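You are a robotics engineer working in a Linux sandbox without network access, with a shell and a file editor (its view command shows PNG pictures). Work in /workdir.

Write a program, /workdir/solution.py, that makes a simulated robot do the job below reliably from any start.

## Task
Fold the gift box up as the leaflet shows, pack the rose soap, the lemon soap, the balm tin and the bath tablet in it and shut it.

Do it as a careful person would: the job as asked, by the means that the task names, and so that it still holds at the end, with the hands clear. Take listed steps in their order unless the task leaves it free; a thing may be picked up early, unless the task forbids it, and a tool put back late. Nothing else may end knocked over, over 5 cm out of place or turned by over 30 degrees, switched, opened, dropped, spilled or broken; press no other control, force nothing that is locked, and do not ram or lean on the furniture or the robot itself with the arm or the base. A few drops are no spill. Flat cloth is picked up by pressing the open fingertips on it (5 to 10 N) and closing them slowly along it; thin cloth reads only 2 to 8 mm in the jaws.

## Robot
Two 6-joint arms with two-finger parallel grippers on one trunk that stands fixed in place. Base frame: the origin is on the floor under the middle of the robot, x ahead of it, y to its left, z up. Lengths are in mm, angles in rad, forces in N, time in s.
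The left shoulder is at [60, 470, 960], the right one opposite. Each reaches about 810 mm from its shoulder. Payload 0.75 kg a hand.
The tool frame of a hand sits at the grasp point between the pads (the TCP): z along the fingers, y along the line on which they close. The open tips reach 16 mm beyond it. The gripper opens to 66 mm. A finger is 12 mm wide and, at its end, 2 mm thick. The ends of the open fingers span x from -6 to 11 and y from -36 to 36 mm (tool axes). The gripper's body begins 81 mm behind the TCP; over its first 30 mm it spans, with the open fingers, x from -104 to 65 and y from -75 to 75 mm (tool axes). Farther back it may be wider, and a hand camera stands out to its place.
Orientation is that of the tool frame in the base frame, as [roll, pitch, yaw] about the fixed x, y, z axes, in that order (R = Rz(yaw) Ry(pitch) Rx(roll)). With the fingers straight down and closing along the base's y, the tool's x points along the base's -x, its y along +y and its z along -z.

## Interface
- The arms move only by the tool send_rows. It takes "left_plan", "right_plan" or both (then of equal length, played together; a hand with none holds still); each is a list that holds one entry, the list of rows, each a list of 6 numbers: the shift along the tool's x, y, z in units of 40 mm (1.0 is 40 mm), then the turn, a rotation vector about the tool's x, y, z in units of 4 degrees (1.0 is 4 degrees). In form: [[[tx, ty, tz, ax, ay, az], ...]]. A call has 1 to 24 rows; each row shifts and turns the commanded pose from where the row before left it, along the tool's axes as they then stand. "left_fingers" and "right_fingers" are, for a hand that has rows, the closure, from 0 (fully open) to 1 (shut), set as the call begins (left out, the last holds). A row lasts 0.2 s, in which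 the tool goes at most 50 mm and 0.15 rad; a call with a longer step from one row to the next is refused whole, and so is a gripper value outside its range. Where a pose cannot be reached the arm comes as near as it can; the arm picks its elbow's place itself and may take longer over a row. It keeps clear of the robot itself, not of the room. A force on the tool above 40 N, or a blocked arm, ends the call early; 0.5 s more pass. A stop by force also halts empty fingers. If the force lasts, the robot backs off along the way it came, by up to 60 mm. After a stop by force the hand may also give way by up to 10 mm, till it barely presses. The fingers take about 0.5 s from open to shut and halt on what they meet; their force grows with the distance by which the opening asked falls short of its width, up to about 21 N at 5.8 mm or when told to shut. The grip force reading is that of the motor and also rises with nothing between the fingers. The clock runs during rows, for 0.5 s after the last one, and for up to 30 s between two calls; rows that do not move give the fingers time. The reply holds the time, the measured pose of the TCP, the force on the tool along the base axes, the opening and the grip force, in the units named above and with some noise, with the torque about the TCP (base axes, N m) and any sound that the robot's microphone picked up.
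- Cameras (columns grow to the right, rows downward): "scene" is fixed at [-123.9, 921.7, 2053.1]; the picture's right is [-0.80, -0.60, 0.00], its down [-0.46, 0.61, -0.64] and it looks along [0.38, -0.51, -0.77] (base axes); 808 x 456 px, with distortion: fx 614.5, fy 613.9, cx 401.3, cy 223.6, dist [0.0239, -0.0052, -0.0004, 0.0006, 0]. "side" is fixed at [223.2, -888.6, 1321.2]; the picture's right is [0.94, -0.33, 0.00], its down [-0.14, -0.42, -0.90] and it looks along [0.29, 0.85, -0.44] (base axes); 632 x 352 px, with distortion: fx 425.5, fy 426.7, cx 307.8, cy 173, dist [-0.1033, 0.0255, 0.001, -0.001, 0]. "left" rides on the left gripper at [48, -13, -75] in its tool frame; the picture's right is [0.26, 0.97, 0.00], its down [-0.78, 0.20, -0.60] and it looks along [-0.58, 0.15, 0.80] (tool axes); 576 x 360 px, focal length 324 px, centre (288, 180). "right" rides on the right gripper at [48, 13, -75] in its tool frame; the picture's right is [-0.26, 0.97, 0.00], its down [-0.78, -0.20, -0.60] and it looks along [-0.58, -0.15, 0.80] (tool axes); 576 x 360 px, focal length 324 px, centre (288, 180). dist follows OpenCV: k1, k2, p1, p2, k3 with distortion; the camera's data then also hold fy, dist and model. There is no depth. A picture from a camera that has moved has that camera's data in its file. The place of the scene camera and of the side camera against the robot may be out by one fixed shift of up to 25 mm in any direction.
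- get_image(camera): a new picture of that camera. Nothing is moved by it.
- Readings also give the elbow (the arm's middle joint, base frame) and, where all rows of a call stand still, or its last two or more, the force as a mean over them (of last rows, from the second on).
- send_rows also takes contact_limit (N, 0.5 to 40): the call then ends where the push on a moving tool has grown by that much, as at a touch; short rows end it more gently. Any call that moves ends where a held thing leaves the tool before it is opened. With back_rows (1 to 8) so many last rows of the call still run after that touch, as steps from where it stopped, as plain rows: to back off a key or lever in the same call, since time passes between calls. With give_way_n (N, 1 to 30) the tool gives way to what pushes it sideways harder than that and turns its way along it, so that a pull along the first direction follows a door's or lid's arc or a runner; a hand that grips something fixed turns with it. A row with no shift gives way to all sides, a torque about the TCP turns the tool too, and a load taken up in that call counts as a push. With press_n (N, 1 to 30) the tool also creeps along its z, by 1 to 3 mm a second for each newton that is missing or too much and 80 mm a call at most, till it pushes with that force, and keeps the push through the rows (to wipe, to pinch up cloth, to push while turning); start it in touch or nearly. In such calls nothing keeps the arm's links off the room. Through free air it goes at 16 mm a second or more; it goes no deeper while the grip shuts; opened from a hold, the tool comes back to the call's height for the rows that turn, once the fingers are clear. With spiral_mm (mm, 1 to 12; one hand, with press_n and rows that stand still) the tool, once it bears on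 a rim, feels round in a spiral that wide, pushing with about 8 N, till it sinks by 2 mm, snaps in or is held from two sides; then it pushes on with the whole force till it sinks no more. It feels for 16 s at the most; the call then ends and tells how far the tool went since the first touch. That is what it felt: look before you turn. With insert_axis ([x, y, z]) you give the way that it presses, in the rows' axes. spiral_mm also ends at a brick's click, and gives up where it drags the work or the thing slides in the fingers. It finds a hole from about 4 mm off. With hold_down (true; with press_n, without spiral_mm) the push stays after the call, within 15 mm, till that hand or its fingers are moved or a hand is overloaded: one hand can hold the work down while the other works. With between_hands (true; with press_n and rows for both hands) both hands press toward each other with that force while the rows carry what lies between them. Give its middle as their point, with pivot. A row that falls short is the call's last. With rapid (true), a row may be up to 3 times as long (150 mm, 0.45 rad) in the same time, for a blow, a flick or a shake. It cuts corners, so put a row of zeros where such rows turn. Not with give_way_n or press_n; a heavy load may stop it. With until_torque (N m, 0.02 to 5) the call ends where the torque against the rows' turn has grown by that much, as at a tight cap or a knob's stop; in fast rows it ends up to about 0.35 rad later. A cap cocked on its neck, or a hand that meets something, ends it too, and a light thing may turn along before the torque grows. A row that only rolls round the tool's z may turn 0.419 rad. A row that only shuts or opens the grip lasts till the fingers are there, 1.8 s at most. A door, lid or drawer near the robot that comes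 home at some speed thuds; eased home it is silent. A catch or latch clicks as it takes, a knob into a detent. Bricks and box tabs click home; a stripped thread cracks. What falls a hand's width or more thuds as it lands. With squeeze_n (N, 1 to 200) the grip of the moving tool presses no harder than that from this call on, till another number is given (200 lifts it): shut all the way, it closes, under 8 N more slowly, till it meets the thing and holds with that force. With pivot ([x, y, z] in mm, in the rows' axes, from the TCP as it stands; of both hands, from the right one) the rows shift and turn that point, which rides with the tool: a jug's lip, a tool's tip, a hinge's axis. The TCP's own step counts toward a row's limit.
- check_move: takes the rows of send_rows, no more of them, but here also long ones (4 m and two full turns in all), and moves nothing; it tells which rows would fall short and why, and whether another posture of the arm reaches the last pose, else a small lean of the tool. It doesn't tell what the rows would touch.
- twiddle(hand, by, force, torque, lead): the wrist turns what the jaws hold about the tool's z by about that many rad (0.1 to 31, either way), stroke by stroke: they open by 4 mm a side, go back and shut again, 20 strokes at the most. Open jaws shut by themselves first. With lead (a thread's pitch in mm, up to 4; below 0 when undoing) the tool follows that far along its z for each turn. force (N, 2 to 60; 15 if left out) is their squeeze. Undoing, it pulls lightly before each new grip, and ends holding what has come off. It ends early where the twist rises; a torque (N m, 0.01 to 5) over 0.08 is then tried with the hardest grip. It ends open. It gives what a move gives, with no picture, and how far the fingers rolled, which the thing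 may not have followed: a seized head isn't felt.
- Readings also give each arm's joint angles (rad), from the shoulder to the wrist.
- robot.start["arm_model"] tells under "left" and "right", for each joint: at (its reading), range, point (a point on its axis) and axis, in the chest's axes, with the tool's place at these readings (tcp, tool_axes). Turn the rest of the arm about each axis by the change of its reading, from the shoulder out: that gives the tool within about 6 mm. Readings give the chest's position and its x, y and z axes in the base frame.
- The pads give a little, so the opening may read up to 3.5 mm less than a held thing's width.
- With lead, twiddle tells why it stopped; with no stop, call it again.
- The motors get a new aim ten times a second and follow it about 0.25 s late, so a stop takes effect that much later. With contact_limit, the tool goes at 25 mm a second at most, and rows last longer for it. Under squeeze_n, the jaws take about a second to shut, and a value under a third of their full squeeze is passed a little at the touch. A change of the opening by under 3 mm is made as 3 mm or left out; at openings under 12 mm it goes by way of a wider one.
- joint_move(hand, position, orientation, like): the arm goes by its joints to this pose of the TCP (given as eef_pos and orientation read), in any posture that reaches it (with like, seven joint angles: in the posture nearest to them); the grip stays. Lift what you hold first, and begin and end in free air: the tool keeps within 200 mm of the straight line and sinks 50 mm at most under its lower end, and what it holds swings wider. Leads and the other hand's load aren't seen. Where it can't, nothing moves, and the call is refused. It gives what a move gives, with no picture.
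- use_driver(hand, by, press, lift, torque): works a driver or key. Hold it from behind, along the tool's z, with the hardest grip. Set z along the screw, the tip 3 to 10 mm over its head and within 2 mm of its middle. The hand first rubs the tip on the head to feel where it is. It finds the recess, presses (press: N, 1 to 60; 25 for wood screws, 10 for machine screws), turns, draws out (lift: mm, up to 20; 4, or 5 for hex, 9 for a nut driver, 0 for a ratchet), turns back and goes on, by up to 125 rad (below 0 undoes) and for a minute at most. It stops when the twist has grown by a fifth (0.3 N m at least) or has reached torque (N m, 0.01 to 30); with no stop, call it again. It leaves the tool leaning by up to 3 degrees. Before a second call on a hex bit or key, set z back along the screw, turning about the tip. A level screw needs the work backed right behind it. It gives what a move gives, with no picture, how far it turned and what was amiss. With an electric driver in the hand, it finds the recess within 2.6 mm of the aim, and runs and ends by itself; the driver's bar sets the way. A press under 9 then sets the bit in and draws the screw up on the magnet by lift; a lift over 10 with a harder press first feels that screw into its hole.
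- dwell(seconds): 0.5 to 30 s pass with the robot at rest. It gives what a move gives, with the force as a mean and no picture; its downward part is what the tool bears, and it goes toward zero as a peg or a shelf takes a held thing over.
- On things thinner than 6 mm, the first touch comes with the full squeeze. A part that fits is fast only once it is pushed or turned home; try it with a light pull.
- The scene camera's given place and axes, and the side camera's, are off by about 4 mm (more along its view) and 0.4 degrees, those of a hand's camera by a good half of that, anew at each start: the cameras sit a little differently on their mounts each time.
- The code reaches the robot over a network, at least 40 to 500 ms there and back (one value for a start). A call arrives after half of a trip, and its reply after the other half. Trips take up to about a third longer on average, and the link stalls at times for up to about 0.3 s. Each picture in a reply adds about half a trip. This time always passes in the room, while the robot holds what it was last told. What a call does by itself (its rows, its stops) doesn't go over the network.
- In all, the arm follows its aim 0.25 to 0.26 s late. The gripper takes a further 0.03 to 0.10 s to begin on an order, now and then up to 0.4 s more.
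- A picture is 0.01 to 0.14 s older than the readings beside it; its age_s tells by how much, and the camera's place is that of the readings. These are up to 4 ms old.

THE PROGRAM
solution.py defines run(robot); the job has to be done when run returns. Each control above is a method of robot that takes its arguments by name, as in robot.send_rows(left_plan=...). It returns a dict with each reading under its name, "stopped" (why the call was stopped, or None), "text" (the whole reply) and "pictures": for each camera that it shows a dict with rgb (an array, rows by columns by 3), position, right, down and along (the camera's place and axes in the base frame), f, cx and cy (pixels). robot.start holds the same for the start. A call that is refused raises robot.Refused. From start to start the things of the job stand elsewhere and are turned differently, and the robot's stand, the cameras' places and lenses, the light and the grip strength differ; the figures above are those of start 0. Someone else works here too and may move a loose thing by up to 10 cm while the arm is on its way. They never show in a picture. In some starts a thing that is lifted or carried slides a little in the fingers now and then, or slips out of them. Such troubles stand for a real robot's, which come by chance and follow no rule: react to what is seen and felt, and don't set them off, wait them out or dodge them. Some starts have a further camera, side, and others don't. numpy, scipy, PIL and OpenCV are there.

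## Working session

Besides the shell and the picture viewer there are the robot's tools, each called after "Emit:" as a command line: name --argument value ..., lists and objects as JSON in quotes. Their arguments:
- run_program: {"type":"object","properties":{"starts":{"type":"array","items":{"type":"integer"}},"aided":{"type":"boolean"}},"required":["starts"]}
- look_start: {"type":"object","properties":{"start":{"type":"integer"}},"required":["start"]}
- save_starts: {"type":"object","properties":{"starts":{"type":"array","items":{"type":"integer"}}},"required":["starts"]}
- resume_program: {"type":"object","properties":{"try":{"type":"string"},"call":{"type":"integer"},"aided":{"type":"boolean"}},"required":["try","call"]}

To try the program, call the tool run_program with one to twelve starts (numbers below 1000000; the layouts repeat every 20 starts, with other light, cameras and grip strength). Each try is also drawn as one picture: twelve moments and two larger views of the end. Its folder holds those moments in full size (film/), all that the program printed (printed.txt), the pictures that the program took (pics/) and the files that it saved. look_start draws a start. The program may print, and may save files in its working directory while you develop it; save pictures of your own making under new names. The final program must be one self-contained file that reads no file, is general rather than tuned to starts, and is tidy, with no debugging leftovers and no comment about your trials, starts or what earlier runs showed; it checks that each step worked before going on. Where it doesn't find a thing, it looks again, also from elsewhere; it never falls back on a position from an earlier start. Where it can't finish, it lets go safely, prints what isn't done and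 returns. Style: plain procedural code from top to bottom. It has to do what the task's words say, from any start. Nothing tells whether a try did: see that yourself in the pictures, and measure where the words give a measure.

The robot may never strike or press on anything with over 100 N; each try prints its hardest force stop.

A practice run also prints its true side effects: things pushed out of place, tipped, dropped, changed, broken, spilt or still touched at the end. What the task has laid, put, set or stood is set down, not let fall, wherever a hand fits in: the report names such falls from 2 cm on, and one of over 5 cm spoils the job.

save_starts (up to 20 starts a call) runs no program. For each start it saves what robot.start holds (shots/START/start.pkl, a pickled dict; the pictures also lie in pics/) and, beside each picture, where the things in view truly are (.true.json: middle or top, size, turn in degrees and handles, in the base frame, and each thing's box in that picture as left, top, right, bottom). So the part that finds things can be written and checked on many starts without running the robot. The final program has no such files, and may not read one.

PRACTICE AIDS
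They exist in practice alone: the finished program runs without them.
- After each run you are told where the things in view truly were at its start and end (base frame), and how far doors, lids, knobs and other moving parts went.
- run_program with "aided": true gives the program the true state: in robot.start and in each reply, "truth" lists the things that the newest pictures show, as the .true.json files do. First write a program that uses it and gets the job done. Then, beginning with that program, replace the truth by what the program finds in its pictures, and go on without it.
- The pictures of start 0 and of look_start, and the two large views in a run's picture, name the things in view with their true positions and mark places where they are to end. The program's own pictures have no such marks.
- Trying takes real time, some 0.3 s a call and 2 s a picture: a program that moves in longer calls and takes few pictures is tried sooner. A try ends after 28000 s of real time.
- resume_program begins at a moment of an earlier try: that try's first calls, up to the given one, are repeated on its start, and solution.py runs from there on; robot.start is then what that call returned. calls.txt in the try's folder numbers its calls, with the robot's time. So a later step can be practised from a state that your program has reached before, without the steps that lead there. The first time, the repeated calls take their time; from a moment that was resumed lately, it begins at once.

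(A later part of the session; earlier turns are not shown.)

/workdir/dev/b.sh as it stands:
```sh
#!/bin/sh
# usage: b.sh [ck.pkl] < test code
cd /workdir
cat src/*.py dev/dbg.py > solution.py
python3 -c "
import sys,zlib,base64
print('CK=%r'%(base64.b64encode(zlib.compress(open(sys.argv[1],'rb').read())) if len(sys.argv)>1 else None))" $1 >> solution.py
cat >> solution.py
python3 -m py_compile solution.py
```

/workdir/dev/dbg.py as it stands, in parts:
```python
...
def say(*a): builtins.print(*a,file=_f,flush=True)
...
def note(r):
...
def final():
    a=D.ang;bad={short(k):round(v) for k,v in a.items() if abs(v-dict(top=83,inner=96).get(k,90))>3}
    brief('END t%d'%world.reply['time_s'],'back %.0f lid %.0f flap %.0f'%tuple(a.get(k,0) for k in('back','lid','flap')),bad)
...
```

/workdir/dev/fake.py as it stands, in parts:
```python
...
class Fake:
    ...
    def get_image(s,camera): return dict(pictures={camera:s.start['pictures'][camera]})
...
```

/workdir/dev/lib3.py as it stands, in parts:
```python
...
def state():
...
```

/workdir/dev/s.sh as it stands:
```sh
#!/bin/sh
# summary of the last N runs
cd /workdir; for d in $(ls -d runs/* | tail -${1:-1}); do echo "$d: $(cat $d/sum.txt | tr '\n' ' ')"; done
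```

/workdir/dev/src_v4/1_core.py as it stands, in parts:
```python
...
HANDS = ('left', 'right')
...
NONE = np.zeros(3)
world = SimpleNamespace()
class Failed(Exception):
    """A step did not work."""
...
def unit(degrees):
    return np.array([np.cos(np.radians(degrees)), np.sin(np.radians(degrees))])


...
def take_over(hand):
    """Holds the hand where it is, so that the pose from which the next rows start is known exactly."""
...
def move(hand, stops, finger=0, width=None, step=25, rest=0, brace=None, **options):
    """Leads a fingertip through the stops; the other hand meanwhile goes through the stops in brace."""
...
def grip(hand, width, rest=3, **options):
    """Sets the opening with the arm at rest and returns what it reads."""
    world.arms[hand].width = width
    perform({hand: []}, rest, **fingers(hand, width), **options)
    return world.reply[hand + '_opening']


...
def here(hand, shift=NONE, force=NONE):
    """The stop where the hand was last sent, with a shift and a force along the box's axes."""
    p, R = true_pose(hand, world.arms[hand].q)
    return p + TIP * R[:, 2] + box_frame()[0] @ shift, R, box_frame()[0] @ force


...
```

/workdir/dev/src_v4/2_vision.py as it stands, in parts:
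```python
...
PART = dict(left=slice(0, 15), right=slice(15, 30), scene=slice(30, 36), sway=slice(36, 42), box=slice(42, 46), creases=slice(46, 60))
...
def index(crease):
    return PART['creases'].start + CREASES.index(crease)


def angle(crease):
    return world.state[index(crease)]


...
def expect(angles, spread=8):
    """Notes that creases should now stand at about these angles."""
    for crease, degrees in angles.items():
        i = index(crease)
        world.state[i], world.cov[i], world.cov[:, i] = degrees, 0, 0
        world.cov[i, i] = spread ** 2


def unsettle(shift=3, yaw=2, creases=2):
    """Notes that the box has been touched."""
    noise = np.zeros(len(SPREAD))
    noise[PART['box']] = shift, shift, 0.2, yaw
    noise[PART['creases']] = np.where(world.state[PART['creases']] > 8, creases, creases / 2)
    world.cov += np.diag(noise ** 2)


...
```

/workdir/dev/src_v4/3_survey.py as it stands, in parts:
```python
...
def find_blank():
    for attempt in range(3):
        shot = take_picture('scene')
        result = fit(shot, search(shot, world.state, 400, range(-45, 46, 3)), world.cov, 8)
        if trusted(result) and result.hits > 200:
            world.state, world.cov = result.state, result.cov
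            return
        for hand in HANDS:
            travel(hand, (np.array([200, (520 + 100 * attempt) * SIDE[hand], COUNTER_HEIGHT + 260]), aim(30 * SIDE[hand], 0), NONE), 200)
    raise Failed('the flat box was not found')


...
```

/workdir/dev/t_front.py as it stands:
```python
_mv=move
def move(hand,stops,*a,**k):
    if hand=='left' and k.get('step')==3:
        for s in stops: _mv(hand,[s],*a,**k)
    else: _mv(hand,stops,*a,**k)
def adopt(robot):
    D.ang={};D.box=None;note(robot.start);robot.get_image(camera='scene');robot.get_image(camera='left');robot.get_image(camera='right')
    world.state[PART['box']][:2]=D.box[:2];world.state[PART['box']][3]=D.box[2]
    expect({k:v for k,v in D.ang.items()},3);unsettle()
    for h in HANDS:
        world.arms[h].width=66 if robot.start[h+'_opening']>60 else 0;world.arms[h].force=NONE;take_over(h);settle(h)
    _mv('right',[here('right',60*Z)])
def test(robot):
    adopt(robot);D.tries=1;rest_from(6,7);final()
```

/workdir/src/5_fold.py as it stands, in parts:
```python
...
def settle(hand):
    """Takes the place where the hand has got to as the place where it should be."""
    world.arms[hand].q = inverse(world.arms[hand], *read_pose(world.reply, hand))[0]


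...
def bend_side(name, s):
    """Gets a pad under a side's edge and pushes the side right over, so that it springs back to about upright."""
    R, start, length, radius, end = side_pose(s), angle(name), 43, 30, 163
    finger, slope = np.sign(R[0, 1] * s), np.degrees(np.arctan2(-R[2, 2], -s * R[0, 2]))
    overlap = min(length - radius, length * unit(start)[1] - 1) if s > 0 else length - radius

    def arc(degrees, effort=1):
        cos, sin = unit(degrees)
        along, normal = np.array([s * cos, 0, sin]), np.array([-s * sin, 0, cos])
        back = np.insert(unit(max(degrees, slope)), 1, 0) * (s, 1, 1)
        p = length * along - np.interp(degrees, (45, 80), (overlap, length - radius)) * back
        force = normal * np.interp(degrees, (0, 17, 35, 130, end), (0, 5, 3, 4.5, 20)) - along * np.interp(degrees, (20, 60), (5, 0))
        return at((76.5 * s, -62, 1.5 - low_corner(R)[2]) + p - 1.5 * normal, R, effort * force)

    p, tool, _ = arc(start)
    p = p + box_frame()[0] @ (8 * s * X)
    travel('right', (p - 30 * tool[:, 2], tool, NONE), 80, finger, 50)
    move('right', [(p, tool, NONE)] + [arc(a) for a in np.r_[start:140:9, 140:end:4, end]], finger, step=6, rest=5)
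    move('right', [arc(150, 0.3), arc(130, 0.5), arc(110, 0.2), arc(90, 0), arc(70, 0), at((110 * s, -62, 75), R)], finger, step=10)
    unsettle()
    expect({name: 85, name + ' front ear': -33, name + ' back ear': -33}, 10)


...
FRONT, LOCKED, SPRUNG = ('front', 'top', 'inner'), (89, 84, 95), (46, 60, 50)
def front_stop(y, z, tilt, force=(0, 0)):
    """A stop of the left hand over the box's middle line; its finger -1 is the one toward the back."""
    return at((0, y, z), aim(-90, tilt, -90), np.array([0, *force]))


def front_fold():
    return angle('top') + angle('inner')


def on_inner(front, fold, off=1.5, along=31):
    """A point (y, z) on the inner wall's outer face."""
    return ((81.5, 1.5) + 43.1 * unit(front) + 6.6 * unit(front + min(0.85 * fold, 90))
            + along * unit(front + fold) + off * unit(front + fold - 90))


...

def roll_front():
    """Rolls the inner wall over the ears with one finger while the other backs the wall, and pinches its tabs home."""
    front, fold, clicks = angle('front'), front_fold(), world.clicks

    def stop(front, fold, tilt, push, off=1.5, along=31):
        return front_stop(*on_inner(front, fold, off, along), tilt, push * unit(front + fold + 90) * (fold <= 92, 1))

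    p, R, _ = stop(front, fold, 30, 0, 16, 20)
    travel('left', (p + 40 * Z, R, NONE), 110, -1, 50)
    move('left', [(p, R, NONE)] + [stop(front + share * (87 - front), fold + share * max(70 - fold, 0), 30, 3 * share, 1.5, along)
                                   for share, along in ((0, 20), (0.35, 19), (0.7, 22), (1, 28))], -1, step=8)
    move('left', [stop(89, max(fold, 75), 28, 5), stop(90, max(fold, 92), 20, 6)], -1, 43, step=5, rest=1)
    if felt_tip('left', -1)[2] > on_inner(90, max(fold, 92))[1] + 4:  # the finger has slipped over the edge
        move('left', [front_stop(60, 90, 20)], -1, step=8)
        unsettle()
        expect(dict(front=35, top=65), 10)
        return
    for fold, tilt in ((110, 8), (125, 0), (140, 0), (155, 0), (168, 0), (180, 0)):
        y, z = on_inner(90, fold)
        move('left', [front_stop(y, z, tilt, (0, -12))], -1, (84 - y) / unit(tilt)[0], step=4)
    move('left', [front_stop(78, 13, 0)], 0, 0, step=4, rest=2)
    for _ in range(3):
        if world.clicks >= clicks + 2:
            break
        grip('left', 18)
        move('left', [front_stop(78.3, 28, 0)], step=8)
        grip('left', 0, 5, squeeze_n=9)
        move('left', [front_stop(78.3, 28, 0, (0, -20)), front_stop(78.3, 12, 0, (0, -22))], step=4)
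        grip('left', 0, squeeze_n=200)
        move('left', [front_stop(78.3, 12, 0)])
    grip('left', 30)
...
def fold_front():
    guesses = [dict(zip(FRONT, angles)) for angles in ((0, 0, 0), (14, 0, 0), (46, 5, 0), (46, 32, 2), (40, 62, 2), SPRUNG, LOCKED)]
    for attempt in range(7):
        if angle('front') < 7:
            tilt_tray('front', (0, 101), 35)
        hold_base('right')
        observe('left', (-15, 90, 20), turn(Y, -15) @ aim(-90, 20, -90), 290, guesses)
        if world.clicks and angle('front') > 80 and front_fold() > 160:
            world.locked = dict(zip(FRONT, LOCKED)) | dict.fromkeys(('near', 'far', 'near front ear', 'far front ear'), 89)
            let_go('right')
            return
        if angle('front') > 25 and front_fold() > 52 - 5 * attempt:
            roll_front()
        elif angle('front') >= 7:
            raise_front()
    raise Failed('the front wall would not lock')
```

```bash
cd /workdir && python3 - <<'E'
p='src/5_fold.py';s=open(p).read()
old=s[s.index("    for fold, tilt in ((110, 8), (125, 0)"):s.index("    for _ in range(3):\n        if world.clicks >= clicks + 2:")]
new='''    for fold, tilt in ((110, 8), (125, 0), (140, 0), (155, 0), (168, 0), (180, 0)):
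        y, z = on_inner(90, fold)
        move('left', [front_stop(y, z, tilt, (0, -12))], -1, (84 - y) / unit(tilt)[0], step=4)
    pinch_front()
'''
s=s.replace(old,new)
s=s.replace('''def roll_front():
''','''def pinch_front():
    """Shuts the jaws on the rolled wall. Where they bear too high to drive its tabs along the base, they take it anew lower down."""
    for inner_finger in (47, 44, 42):
        move('left', [front_stop(78, 13, 0)], 0, 0, step=4, rest=2)
        if world.reply['left_opening'] < 13:
            return
        move('left', [front_stop(inner_finger, 24, 0)], -1, 87 - inner_finger, step=4, rest=1)
        for y in (inner_finger + 1, 54, 60, 67, 73):
            move('left', [front_stop(y, 12, 0, (0, -10))], -1, 85 - y, step=4)
    raise Failed('the inner wall has jammed')


def roll_front():
''')
open(p,'w').write(s)
E
cat > dev/t_pinch.py <<'E'
def test(robot):
    D.ang={};D.box=None;note(robot.start);robot.get_image(camera='scene');robot.get_image(camera='left');robot.get_image(camera='right')
    world.state[PART['box']][:2]=D.box[:2];world.state[PART['box']][3]=D.box[2]
    for h in HANDS:
        world.arms[h].width=18 if h=='left' else 0;world.arms[h].force=NONE;take_over(h);settle(h)
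    move('right',[here('right',force=-22*Z)]);say('-- go')
    pinch_front();grip('left',18);move('left',[front_stop(78.3,28,0)],step=8);final()
E
sh dev/b.sh runs/122_start114/ck_6.pkl < dev/t_pinch.py
```

```text
(no output)
```

Emit:
resume_program --try "121_start114" --call 237 --aided true

```text
start 114: the program ran to its end; ended at 510 s after 19 calls; force stops 0; side effects: guest box is still touched; picture: runs/124_start114/film.png
truly, at the start (base frame, mm): gift box middle [510.0, -100.0, 839.0], turned 180.0 degrees; rose soap middle [527.0, 222.0, 847.0], turned -68.0 degrees; gift box inside top [510.0, -102.0, 841.0], turned 180.0 degrees; lemon soap middle [448.0, 119.0, 847.0], turned -87.0 degrees; balm tin middle [534.0, 134.0, 847.0], turned 6.0 degrees; bath tablet middle [451.0, 233.0, 847.0], turned -2.0 degrees; gift box right front ear middle [412.0, 5.0, 839.0], turned to -0.0 degrees (shut 90.0, open 0.0); gift box right side middle [412.0, -100.0, 839.0], turned to 0.0 degrees (shut 90.0, open 0.0); gift box right back ear middle [412.0, -203.0, 839.0], turned to 0.0 degrees (shut 90.0, open 0.0); gift box front wall middle [510.0, 3.0, 839.0], turned to -0.0 degrees (shut 90.0, open 0.0); gift box wall top middle [510.0, 28.0, 839.0], turned to 0.0 degrees (shut 90.0, open 0.0); gift box inner wall middle [510.0, 52.0, 839.0], turned to 0.0 degrees (shut 90.0, open 0.0); gift box back wall middle [510.0, -204.0, 839.0], turned to -0.0 degrees (shut 90.0, open 0.0); gift box right lid wing middle [422.0, -304.0, 839.0], turned to 0.0 degrees (shut 90.0, open 0.0); gift box left front ear middle [608.0, 5.0, 839.0], turned to -0.0 degrees (shut 90.0, open 0.0); gift box left side middle [608.0, -100.0, 839.0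], turned to 0.0 degrees (shut 90.0, open 0.0)
truly, at the end (base frame, mm): gift box middle [391.0, -37.0, 839.0], turned 179.0 degrees; gift box inside top [391.0, -39.0, 841.0], turned 179.0 degrees; lemon soap middle [400.0, 293.0, 847.0], turned -87.0 degrees; balm tin middle [475.0, 296.0, 847.0], turned -14.0 degrees; bath tablet middle [554.0, 299.0, 847.0], turned -3.0 degrees; gift box wall top middle [392.0, 42.0, 884.0], turned to 70.3 degrees (shut 90.0, open 0.0); gift box inner wall middle [392.0, 36.0, 864.0], turned to 104.2 degrees (shut 90.0, open 0.0); gift box front wall middle [392.0, 45.0, 861.0], turned to 89.3 degrees (shut 90.0, open 0.0); gift box left back ear middle [443.0, -118.0, 861.0], turned to 85.4 degrees (shut 90.0, open 0.0); gift box back wall middle [390.0, -140.0, 840.0], turned to 0.2 degrees (shut 90.0, open 0.0); gift box right back ear middle [338.0, -116.0, 861.0], turned to 86.1 degrees (shut 90.0, open 0.0); gift box left side middle [468.0, -38.0, 861.0], turned to 89.3 degrees (shut 90.0, open 0.0); gift box right side middle [314.0, -36.0, 861.0], turned to 89.3 degrees (shut 90.0, open 0.0); gift box lid middle [389.0, -238.0, 840.0], turned to -0.2 degrees (shut 90.0, open 0.0); gift box left lid wing middle [477.0, -242.0, 840.0], turned to 1.3 degrees (shut 90.0, open 0.0); gift box right lid wing middle [300.0, -240.0, 840.0], turned to 0.1 degrees (shut 90.0, open 0.0)
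truly, parts that move: gift box right front ear turns from 90 (shut) to 0 (open) degrees: -0 at the start, -0 to -0 on the way, -0 at the end; gift box right side turns from 90 (shut) to 0 (open) degrees: 0 at the start, 0 to 91 on the way, 89.3 at the end; gift box right back ear turns from 90 (shut) to 0 (open) degrees: 0 at the start, 0 to 86.1 on the way, 86.1 at the end; gift box front wall turns from 90 (shut) to 0 (open) degrees: -0 at the start, -0 to 90 on the way, 89.3 at the end; gift box wall top turns from 90 (shut) to 0 (open) degrees: 0 at the start, 0 to 98.1 on the way, 70.3 at the end; gift box inner wall turns from 90 (shut) to 0 (open) degrees: 0 at the start, 0 to 110.7 on the way, 104.2 at the end; gift box back wall turns from 90 (shut) to 0 (open) degrees: -0 at the start, -0 to 1.8 on the way, 0.2 at the end; gift box right lid wing turns from 90 (shut) to 0 (open) degrees: 0 at the start, 0 to 0.1 on the way, 0.1 at the end
```

```bash
cd /workdir && cp dev/clean_v5.py solution.py; cut -c1-150 $(ls -d runs/* | tail -1)/out.txt | head -34
```

```text
191 r[5 -34 10] e[0 0 0] o0 box(393,-37 y-1 t0) top=98 front=89 inner=58 fbe=85 nbe=86 far=91 near=91 box(393,-37 y-1 t0) top=98 front=89 inner=58 fbe
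-- go
192 l[0 78 13] e[2 -8 13] o16 inner=61
193 l[0 47 24] e[0 -2 3] o40 top=89 inner=41 front=86 near=89
194 l[0 48 12] e[-4 1 -9] o37 inner=55 front=88 top=96
195 l[0 54 12] e[-5 -4 -9] o32 inner=57
196 l[0 60 12] e[-5 -7 -9] o27 inner=62
197 l[0 67 12] e[-7 -7 -9] o19 inner=86 top=81
201 l[0 73 12] e[-7 -5 -9] o12 inner=107 top=70 !!stopped in row 2 (left hand): the held thing left the tool; the commanded pose is now the measured o
202 l[0 78 13] e[-7 -4 -5] o8 box(392,-36 y-1 t2) front=90 inner=111 back=2
203 grip l 18->18.5 box(391,-37 y-1 t0) inner=104 back=0
204 l[0 78 28] e[1 -1 2] o18
## END t509 back 0 lid 0 flap 0 {'top': 70, 'inner': 104, 'fbe': 85, 'nbe': 86, 'back': 0}
```

```bash
cd /workdir && python3 - <<'E'
p='src/5_fold.py';s=open(p).read()
a=s.index("def pinch_front():");b=s.index("def roll_front():")
s=s[:a]+'''def pinch_front():
    """Shuts the jaws on the rolled wall. Where they bear too high to drive its tabs along the base, they take it anew lower down."""
    for attempt in range(4):
        if attempt:
            eased = 49 - 2 * attempt
            move('left', [front_stop(eased, 24, 0)], -1, 87 - eased, step=4, rest=1)
            for y in (eased + 1, 54, 60, 67, 73):
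                move('left', [front_stop(y, 14, 0, (0, -10))], -1, 85 - y, step=4)
        move('left', [front_stop(78, 13, 0)], 0, 0, step=4, rest=2)
        if world.reply['left_opening'] < 13:
            return
    raise Failed('the inner wall has jammed')


def press_tabs(clicks):
    """Drags the pinched wall downward till both tabs have clicked, and lets go of it."""
    for _ in range(3):
        if world.clicks >= clicks + 2:
            break
        grip('left', 18)
        move('left', [front_stop(78.3, 28, 0)], step=8)
        grip('left', 0, 5, squeeze_n=9)
        move('left', [front_stop(78.3, 28, 0, (0, -20)), front_stop(78.3, 12, 0, (0, -22))], step=4)
        grip('left', 0, squeeze_n=200)
        move('left', [front_stop(78.3, 12, 0)])
    grip('left', 30)
    move('left', [front_stop(78.3, 80, 0)])


'''+s[b:]
a=s.index("    pinch_front()\n    for _ in range(3):");b=s.index("    unsettle()\n    expect(dict(zip(FRONT, LOCKED if")
s=s[:a]+"    pinch_front()\n    press_tabs(clicks)\n"+s[b:]
open(p,'w').write(s)
E
sed -n '/^def roll_front/,/^def fold_front/p' src/5_fold.py | tail -14
sed -i "s/    pinch_front();grip.*/    c=world.clicks;pinch_front();press_tabs(c);final()/" dev/t_pinch.py; sh dev/b.sh runs/122_start114/ck_6.pkl < dev/t_pinch.py
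```

```text
        move('left', [front_stop(60, 90, 20)], -1, step=8)
        unsettle()
        expect(dict(front=35, top=65), 10)
        return
    for fold, tilt in ((110, 8), (125, 0), (140, 0), (155, 0), (168, 0), (180, 0)):
        y, z = on_inner(90, fold)
        move('left', [front_stop(y, z, tilt, (0, -12))], -1, (84 - y) / unit(tilt)[0], step=4)
    pinch_front()
    press_tabs(clicks)
    unsettle()
    expect(dict(zip(FRONT, LOCKED if world.clicks > clicks else SPRUNG)), 6)


def fold_front():
```

Emit:
resume_program --try "121_start114" --call 271 --aided true

```text
start 114: the program ran to its end; ended at 580 s after 32 calls; force stops 0; side effects: guest box is still touched; guest box front is still touched; guest box roll is still touched; guest box inner is still touched; picture: runs/125_start114/film.png
truly, at the start (base frame, mm): gift box middle [510.0, -100.0, 839.0], turned 180.0 degrees; rose soap middle [527.0, 222.0, 847.0], turned -68.0 degrees; gift box inside top [510.0, -102.0, 841.0], turned 180.0 degrees; lemon soap middle [448.0, 119.0, 847.0], turned -87.0 degrees; balm tin middle [534.0, 134.0, 847.0], turned 6.0 degrees; bath tablet middle [451.0, 233.0, 847.0], turned -2.0 degrees; gift box right front ear middle [412.0, 5.0, 839.0], turned to -0.0 degrees (shut 90.0, open 0.0); gift box right side middle [412.0, -100.0, 839.0], turned to 0.0 degrees (shut 90.0, open 0.0); gift box right back ear middle [412.0, -203.0, 839.0], turned to 0.0 degrees (shut 90.0, open 0.0); gift box front wall middle [510.0, 3.0, 839.0], turned to -0.0 degrees (shut 90.0, open 0.0); gift box wall top middle [510.0, 28.0, 839.0], turned to 0.0 degrees (shut 90.0, open 0.0); gift box inner wall middle [510.0, 52.0, 839.0],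 turned to 0.0 degrees (shut 90.0, open 0.0); gift box back wall middle [510.0, -204.0, 839.0], turned to -0.0 degrees (shut 90.0, open 0.0); gift box right lid wing middle [422.0, -304.0, 839.0], turned to 0.0 degrees (shut 90.0, open 0.0); gift box left front ear middle [608.0, 5.0, 839.0], turned to -0.0 degrees (shut 90.0, open 0.0); gift box left side middle [608.0, -100.0, 839.0], turned to 0.0 degrees (shut 90.0, open 0.0)
truly, at the end (base frame, mm): gift box middle [386.0, -30.0, 840.0], turned -180.0 degrees; rose soap middle [514.0, 353.0, 847.0], turned -89.0 degrees; gift box inside top [386.0, -32.0, 841.0], turned -180.0 degrees; lemon soap middle [400.0, 293.0, 847.0], turned -87.0 degrees; bath tablet middle [554.0, 299.0, 847.0], turned -3.0 degrees; gift box front wall middle [386.0, 57.0, 861.0], turned to 75.3 degrees (shut 90.0, open 0.0); gift box inner wall middle [386.0, 42.0, 885.0], turned to 103.1 degrees (shut 90.0, open 0.0); gift box wall top middle [386.0, 63.0, 885.0], turned to 9.2 degrees (shut 90.0, open 0.0); gift box right front ear middle [334.0, 49.0, 864.0], turned to 86.9 degrees (shut 90.0, open 0.0); gift box back wall middle [387.0, -133.0, 839.0], turned to 0.1 degrees (shut 90.0, open 0.0); gift box left back ear middle [442.0, -110.0, 864.0], turned to 85.4 degrees (shut 90.0, open 0.0); gift box right back ear middle [332.0, -110.0, 864.0], turned to 86.1 degrees (shut 90.0, open 0.0); gift box left side middle [465.0, -30.0, 861.0], turned to 83.2 degrees (shut 90.0, open 0.0); gift box right side middle [307.0, -31.0, 861.0], turned to 83.3 degrees (shut 90.0, open 0.0); gift box lid middle [387.0, -231.0, 840.0], turned to -0.0 degrees (shut 90.0, open 0.0); gift box left lid wing middle [476.0, -234.0, 840.0], turned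 to 1.3 degrees (shut 90.0, open 0.0)
truly, parts that move: gift box right front ear turns from 90 (shut) to 0 (open) degrees: -0 at the start, -0 to 95.1 on the way, 86.9 at the end; gift box right side turns from 90 (shut) to 0 (open) degrees: 0 at the start, 0 to 91.2 on the way, 83.3 at the end; gift box right back ear turns from 90 (shut) to 0 (open) degrees: 0 at the start, 0 to 86.1 on the way, 86.1 at the end; gift box front wall turns from 90 (shut) to 0 (open) degrees: -0 at the start, -0 to 90.3 on the way, 75.3 at the end; gift box wall top turns from 90 (shut) to 0 (open) degrees: 0 at the start, 0 to 98.1 on the way, 9.2 at the end; gift box inner wall turns from 90 (shut) to 0 (open) degrees: 0 at the start, 0 to 121.6 on the way, 103.1 at the end; gift box back wall turns from 90 (shut) to 0 (open) degrees: -0 at the start, -0 to 2.4 on the way, 0.1 at the end; gift box right lid wing turns from 90 (shut) to 0 (open) degrees: 0 at the start, 0 to 0.1 on the way, 0.1 at the end
```

```bash
cd /workdir && cp dev/clean_v5.py solution.py; cut -c1-130 $(ls -d runs/* | tail -1)/out.txt | head -40
```

```text
191 r[4 -33 10] e[0 0 0] o0 box(394,-36 y-1 t0) top=24 inner=92 front=90 fbe=85 nbe=86 far=92 near=84 box(394,-36 y-1 t0) top=24 i
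-- go
192 l[0 78 13] e[4 -13 27] o24 top=20 inner=96 nfe=95
193 l[0 47 24] e[4 -2 13] o40 top=48 inner=70 nfe=89
194 l[0 48 14] e[4 -4 20] o37 inner=86 top=35 nfe=91
195 l[0 54 14] e[4 -10 18] o34 inner=90 top=32 nfe=94
196 l[0 60 14] e[4 -11 18] o29 top=22 inner=105
197 l[0 67 14] e[4 -12 18] o24 top=17 inner=117 nfe=90
198 l[0 73 14] e[4 -17 18] o22 top=20
199 l[0 78 13] e[4 -11 18] o20 top=24
200 l[0 45 24] e[1 0 1] o42 inner=72 top=62 far=87 near=87
201 l[0 46 14] e[-4 2 -11] o39 inner=83
202 l[0 54 14] e[-6 -3 -11] o32 inner=90 top=60
203 l[0 60 14] e[-7 -7 -11] o27 inner=95
204 l[0 67 14] e[-8 -10 -12] o22 box(392,-35 y-1 t0) inner=115 top=42
205 l[0 73 14] e[-10 -15 -11] o22
206 l[0 78 13] e[-10 -9 -9] o21 inner=122 top=36
207 l[0 43 24] e[0 3 -1] o44 box(387,-30 y0 t0) inner=67 top=44 nfe=88 far=83 near=83
211 l[0 44 14] e[-1 5 -11] o41 inner=69 top=39 !!stopped in row 3 (left hand): the held thing left the tool; the commanded pose is
212 l[0 54 14] e[-1 1 -11] o34 inner=96 top=14
213 l[0 60 14] e[-2 -4 -12] o33 inner=102 top=8
214 l[0 67 14] e[-2 -10 -11] o33
215 l[0 73 14] e[-3 -15 -11] o33
216 l[0 78 13] e[-3 -4 -10] o33
FAILED the inner wall has jammed
## Traceback (most recent call last):
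  File "solution.py", line 1747, in run
    test(robot)
    ~~~~^^^^^^^
  File "solution.py", line 1760, in test
    c=world.clicks;pinch_front();press_tabs(c);final()
                   ~~~~~~~~~~~^^
  File "solution.py", line 1248, in pinch_front
    raise Failed('the inner wall has jammed')
<run_path>.Failed: the inner wall has jammed

217 peek front=75
```

```bash
cd /workdir && python3 - <<'E'
p='src/5_fold.py';s=open(p).read()
s=s.replace("""    guesses = [dict(zip(FRONT, angles)) for angles in ((0, 0, 0), (14, 0, 0), (46, 5, 0), (46, 32, 2), (40, 62, 2), SPRUNG, LOCKED)]
""","""    stages = (0, 0, 0), (14, 0, 0), (46, 5, 0), (46, 32, 2), (40, 62, 2), (50, 33, 67), SPRUNG, LOCKED
    guesses = [dict(zip(FRONT, angles)) for angles in stages]
""")
s=s.replace("angle('front') > 25 and front_fold() > 52 - 5 * attempt","angle('front') > 25 and angle('top') > 52 - 3 * attempt")
s=s.replace("""    for attempt in range(4):
        if attempt:
            eased = 49 - 2 * attempt""","""    for attempt in range(3):
        if attempt:
            eased = 49 - 2 * attempt""")
open(p,'w').write(s)
E
sed -i 's/^_mv=move/_mv=move\nD.say=1/; /^def move(hand,stops/,/^    else: _mv/d' dev/t_front.py; sh dev/b.sh runs/122_start114/ck_6.pkl < dev/t_front.py
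```

```text
(no output)
```

Emit:
resume_program --try "121_start114" --call 261 --aided true

```text
start 114: the program ran to its end; ended at 595 s after 42 calls; force stops 0; side effects: none; picture: runs/126_start114/film.png
truly, at the start (base frame, mm): gift box middle [510.0, -100.0, 839.0], turned 180.0 degrees; rose soap middle [527.0, 222.0, 847.0], turned -68.0 degrees; gift box inside top [510.0, -102.0, 841.0], turned 180.0 degrees; lemon soap middle [448.0, 119.0, 847.0], turned -87.0 degrees; balm tin middle [534.0, 134.0, 847.0], turned 6.0 degrees; bath tablet middle [451.0, 233.0, 847.0], turned -2.0 degrees; gift box right front ear middle [412.0, 5.0, 839.0], turned to -0.0 degrees (shut 90.0, open 0.0); gift box right side middle [412.0, -100.0, 839.0], turned to 0.0 degrees (shut 90.0, open 0.0); gift box right back ear middle [412.0, -203.0, 839.0], turned to 0.0 degrees (shut 90.0, open 0.0); gift box front wall middle [510.0, 3.0, 839.0], turned to -0.0 degrees (shut 90.0, open 0.0); gift box wall top middle [510.0, 28.0, 839.0], turned to 0.0 degrees (shut 90.0, open 0.0); gift box inner wall middle [510.0, 52.0, 839.0], turned to 0.0 degrees (shut 90.0, open 0.0); gift box back wall middle [510.0, -204.0, 839.0], turned to -0.0 degrees (shut 90.0, open 0.0); gift box right lid wing middle [422.0, -304.0, 839.0], turned to 0.0 degrees (shut 90.0, open 0.0); gift box left front ear middle [608.0, 5.0, 839.0], turned to -0.0 degrees (shut 90.0, open 0.0); gift box left side middle [608.0, -100.0, 839.0], turned to 0.0 degrees (shut 90.0, open 0.0)
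truly, at the end (base frame, mm): gift box middle [387.0, -34.0, 839.0], turned 179.0 degrees; rose soap middle [514.0, 353.0, 847.0], turned -89.0 degrees; gift box inside top [387.0, -36.0, 841.0], turned 179.0 degrees; lemon soap middle [400.0, 293.0, 847.0], turned -87.0 degrees; balm tin middle [475.0, 296.0, 847.0], turned -14.0 degrees; bath tablet middle [554.0, 299.0, 847.0], turned -3.0 degrees; gift box lid flap middle [382.0, -329.0, 840.0], turned to 0.2 degrees (shut 90.0, open 0.0); gift box right lid wing middle [295.0, -237.0, 840.0], turned to 0.1 degrees (shut 90.0, open 0.0); gift box lid middle [383.0, -235.0, 839.0], turned to -0.0 degrees (shut 90.0, open 0.0); gift box left lid wing middle [472.0, -240.0, 840.0], turned to 1.3 degrees (shut 90.0, open 0.0); gift box right back ear middle [330.0, -113.0, 864.0], turned to 86.1 degrees (shut 90.0, open 0.0); gift box back wall middle [385.0, -137.0, 840.0], turned to 0.0 degrees (shut 90.0, open 0.0); gift box left back ear middle [441.0, -115.0, 864.0], turned to 85.4 degrees (shut 90.0, open 0.0); gift box wall top middle [389.0, 74.0, 877.0], turned to 38.0 degrees (shut 90.0, open 0.0); wax pot's bail middle [675.0, -430.0, 899.0], turned to -0.0 degrees (shut 0.0, open 180.0); gift box inner wall middle [389.0, 55.0, 890.0], turned to 63.2 degrees (shut 90.0, open 0.0)
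truly, parts that move: gift box right front ear turns from 90 (shut) to 0 (open) degrees: -0 at the start, -0 to 121.1 on the way, 83.8 at the end; gift box right side turns from 90 (shut) to 0 (open) degrees: 0 at the start, 0 to 91.6 on the way, 82.4 at the end; gift box right back ear turns from 90 (shut) to 0 (open) degrees: 0 at the start, 0 to 86.1 on the way, 86.1 at the end; gift box front wall turns from 90 (shut) to 0 (open) degrees: -0 at the start, -0 to 90.9 on the way, 52.1 at the end; gift box wall top turns from 90 (shut) to 0 (open) degrees: 0 at the start, 0 to 98.1 on the way, 38 at the end; gift box inner wall turns from 90 (shut) to 0 (open) degrees: 0 at the start, 0 to 110.6 on the way, 63.2 at the end; gift box back wall turns from 90 (shut) to 0 (open) degrees: -0 at the start, -0 to 2.4 on the way, 0 at the end; gift box right lid wing turns from 90 (shut) to 0 (open) degrees: 0 at the start, 0 to 0.1 on the way, 0.1 at the end
```

```bash
cd /workdir && cp dev/clean_v5.py solution.py; sh dev/s.sh 1; cut -c1-150 $(ls -d runs/* | tail -1)/out.txt | head -48
```

```text
runs/126_start114: 6@227:O<220:the inner wall has jammed> END t595 back 0 lid 0 flap 0 {'fbe': 85, 'nbe': 86, 'far': 83, 'near': 83, 'inner': 63, 'nfe': 84, 'front': 52, 'top': 36} 
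191 r[4 -33 69] e[1 0 0] o0 box(394,-36 y-1 t0) fbe=85 nbe=86 far=83 near=83 inner=37 nfe=84 front=50 top=64 box(394,-36 y-1 t0) fbe=85 nbe=86 far=83 
194 r[0 -28 10] e[-1 1 0] o0
196 LOOK left n8 hits177 0.88 m0.01 s[89, 71, 25] [393.8 -39.8 840.7  -1.4] inner=46/37 top=56/64
-- roll_front
198 l[0 49 42] e[2 1 0] o50 top=68 front=88 ffe=124 nfe=121 near=92 far=92
199 l[0 44 40] e[4 3 1] o43 ffe=122 nfe=112 near=90
200 l[0 45 35] e[4 2 6] o39 top=64 inner=42 nfe=92 near=85
201 l[0 49 28] e[4 -2 13] o36 top=61 inner=47
202 l[0 54 22] e[4 -6 19] o35 top=53 inner=56 ffe=121
203 l[0 60 17] e[4 -11 23] o32 top=40 inner=71 front=90 ffe=119
204 l[0 67 15] e[4 -15 26] o29 top=31 inner=83 ffe=117
205 l[0 73 14] e[4 -20 27] o28 top=29 inner=86 ffe=116 nfe=90
206 l[0 78 13] e[4 -11 27] o27 top=20 inner=95
207 l[0 47 24] e[4 -1 13] o40 inner=66 top=50 front=85 ffe=111 nfe=89
208 l[0 48 14] e[4 -3 21] o37 inner=84 top=34 front=88
209 l[0 54 14] e[4 -9 20] o36 inner=90 top=28 front=90 nfe=91
210 l[0 60 14] e[4 -12 20] o33 box(392,-37 y-2 t0) inner=97 top=24 ffe=109 nfe=95
211 l[0 67 14] e[4 -15 20] o28 top=18 inner=107 ffe=105 nfe=93
212 l[0 73 14] e[4 -19 20] o27 top=16 inner=111
213 l[0 78 13] e[4 -11 20] o26 ffe=103
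214 l[0 45 24] e[0 -1 2] o42 inner=70 top=61 front=84 ffe=89 nfe=89 near=87 far=87
215 l[0 46 14] e[-4 2 -11] o40 inner=77 top=55
216 l[0 54 14] e[-4 -4 -11] o33 inner=88 top=46
217 l[0 60 14] e[-5 -9 -11] o31 inner=101 top=34
218 l[0 67 14] e[-7 -14 -11] o31 box(389,-35 y-1 t0) inner=104 top=31
219 l[0 73 14] e[-9 -18 -11] o30
220 l[0 78 13] e[-9 -8 -10] o30 inner=106 top=30
FAILED the inner wall has jammed
222 grip l 54->54.2 box(387,-34 y-1 t0) front=67 inner=63 top=36 nfe=85 near=83 far=83
223 l[-9 70 83] e[2 1 1] o54 front=52 nfe=84
226 r[-7 -47 80] e[2 -1 1] o0
## 6@227:O<220:the inner wall has jammed>
== checkpoint 7 call 227
## END t595 back 0 lid 0 flap 0 {'fbe': 85, 'nbe': 86, 'far': 83, 'near': 83, 'inner': 63, 'nfe': 84, 'front': 52, 'top': 36}
```

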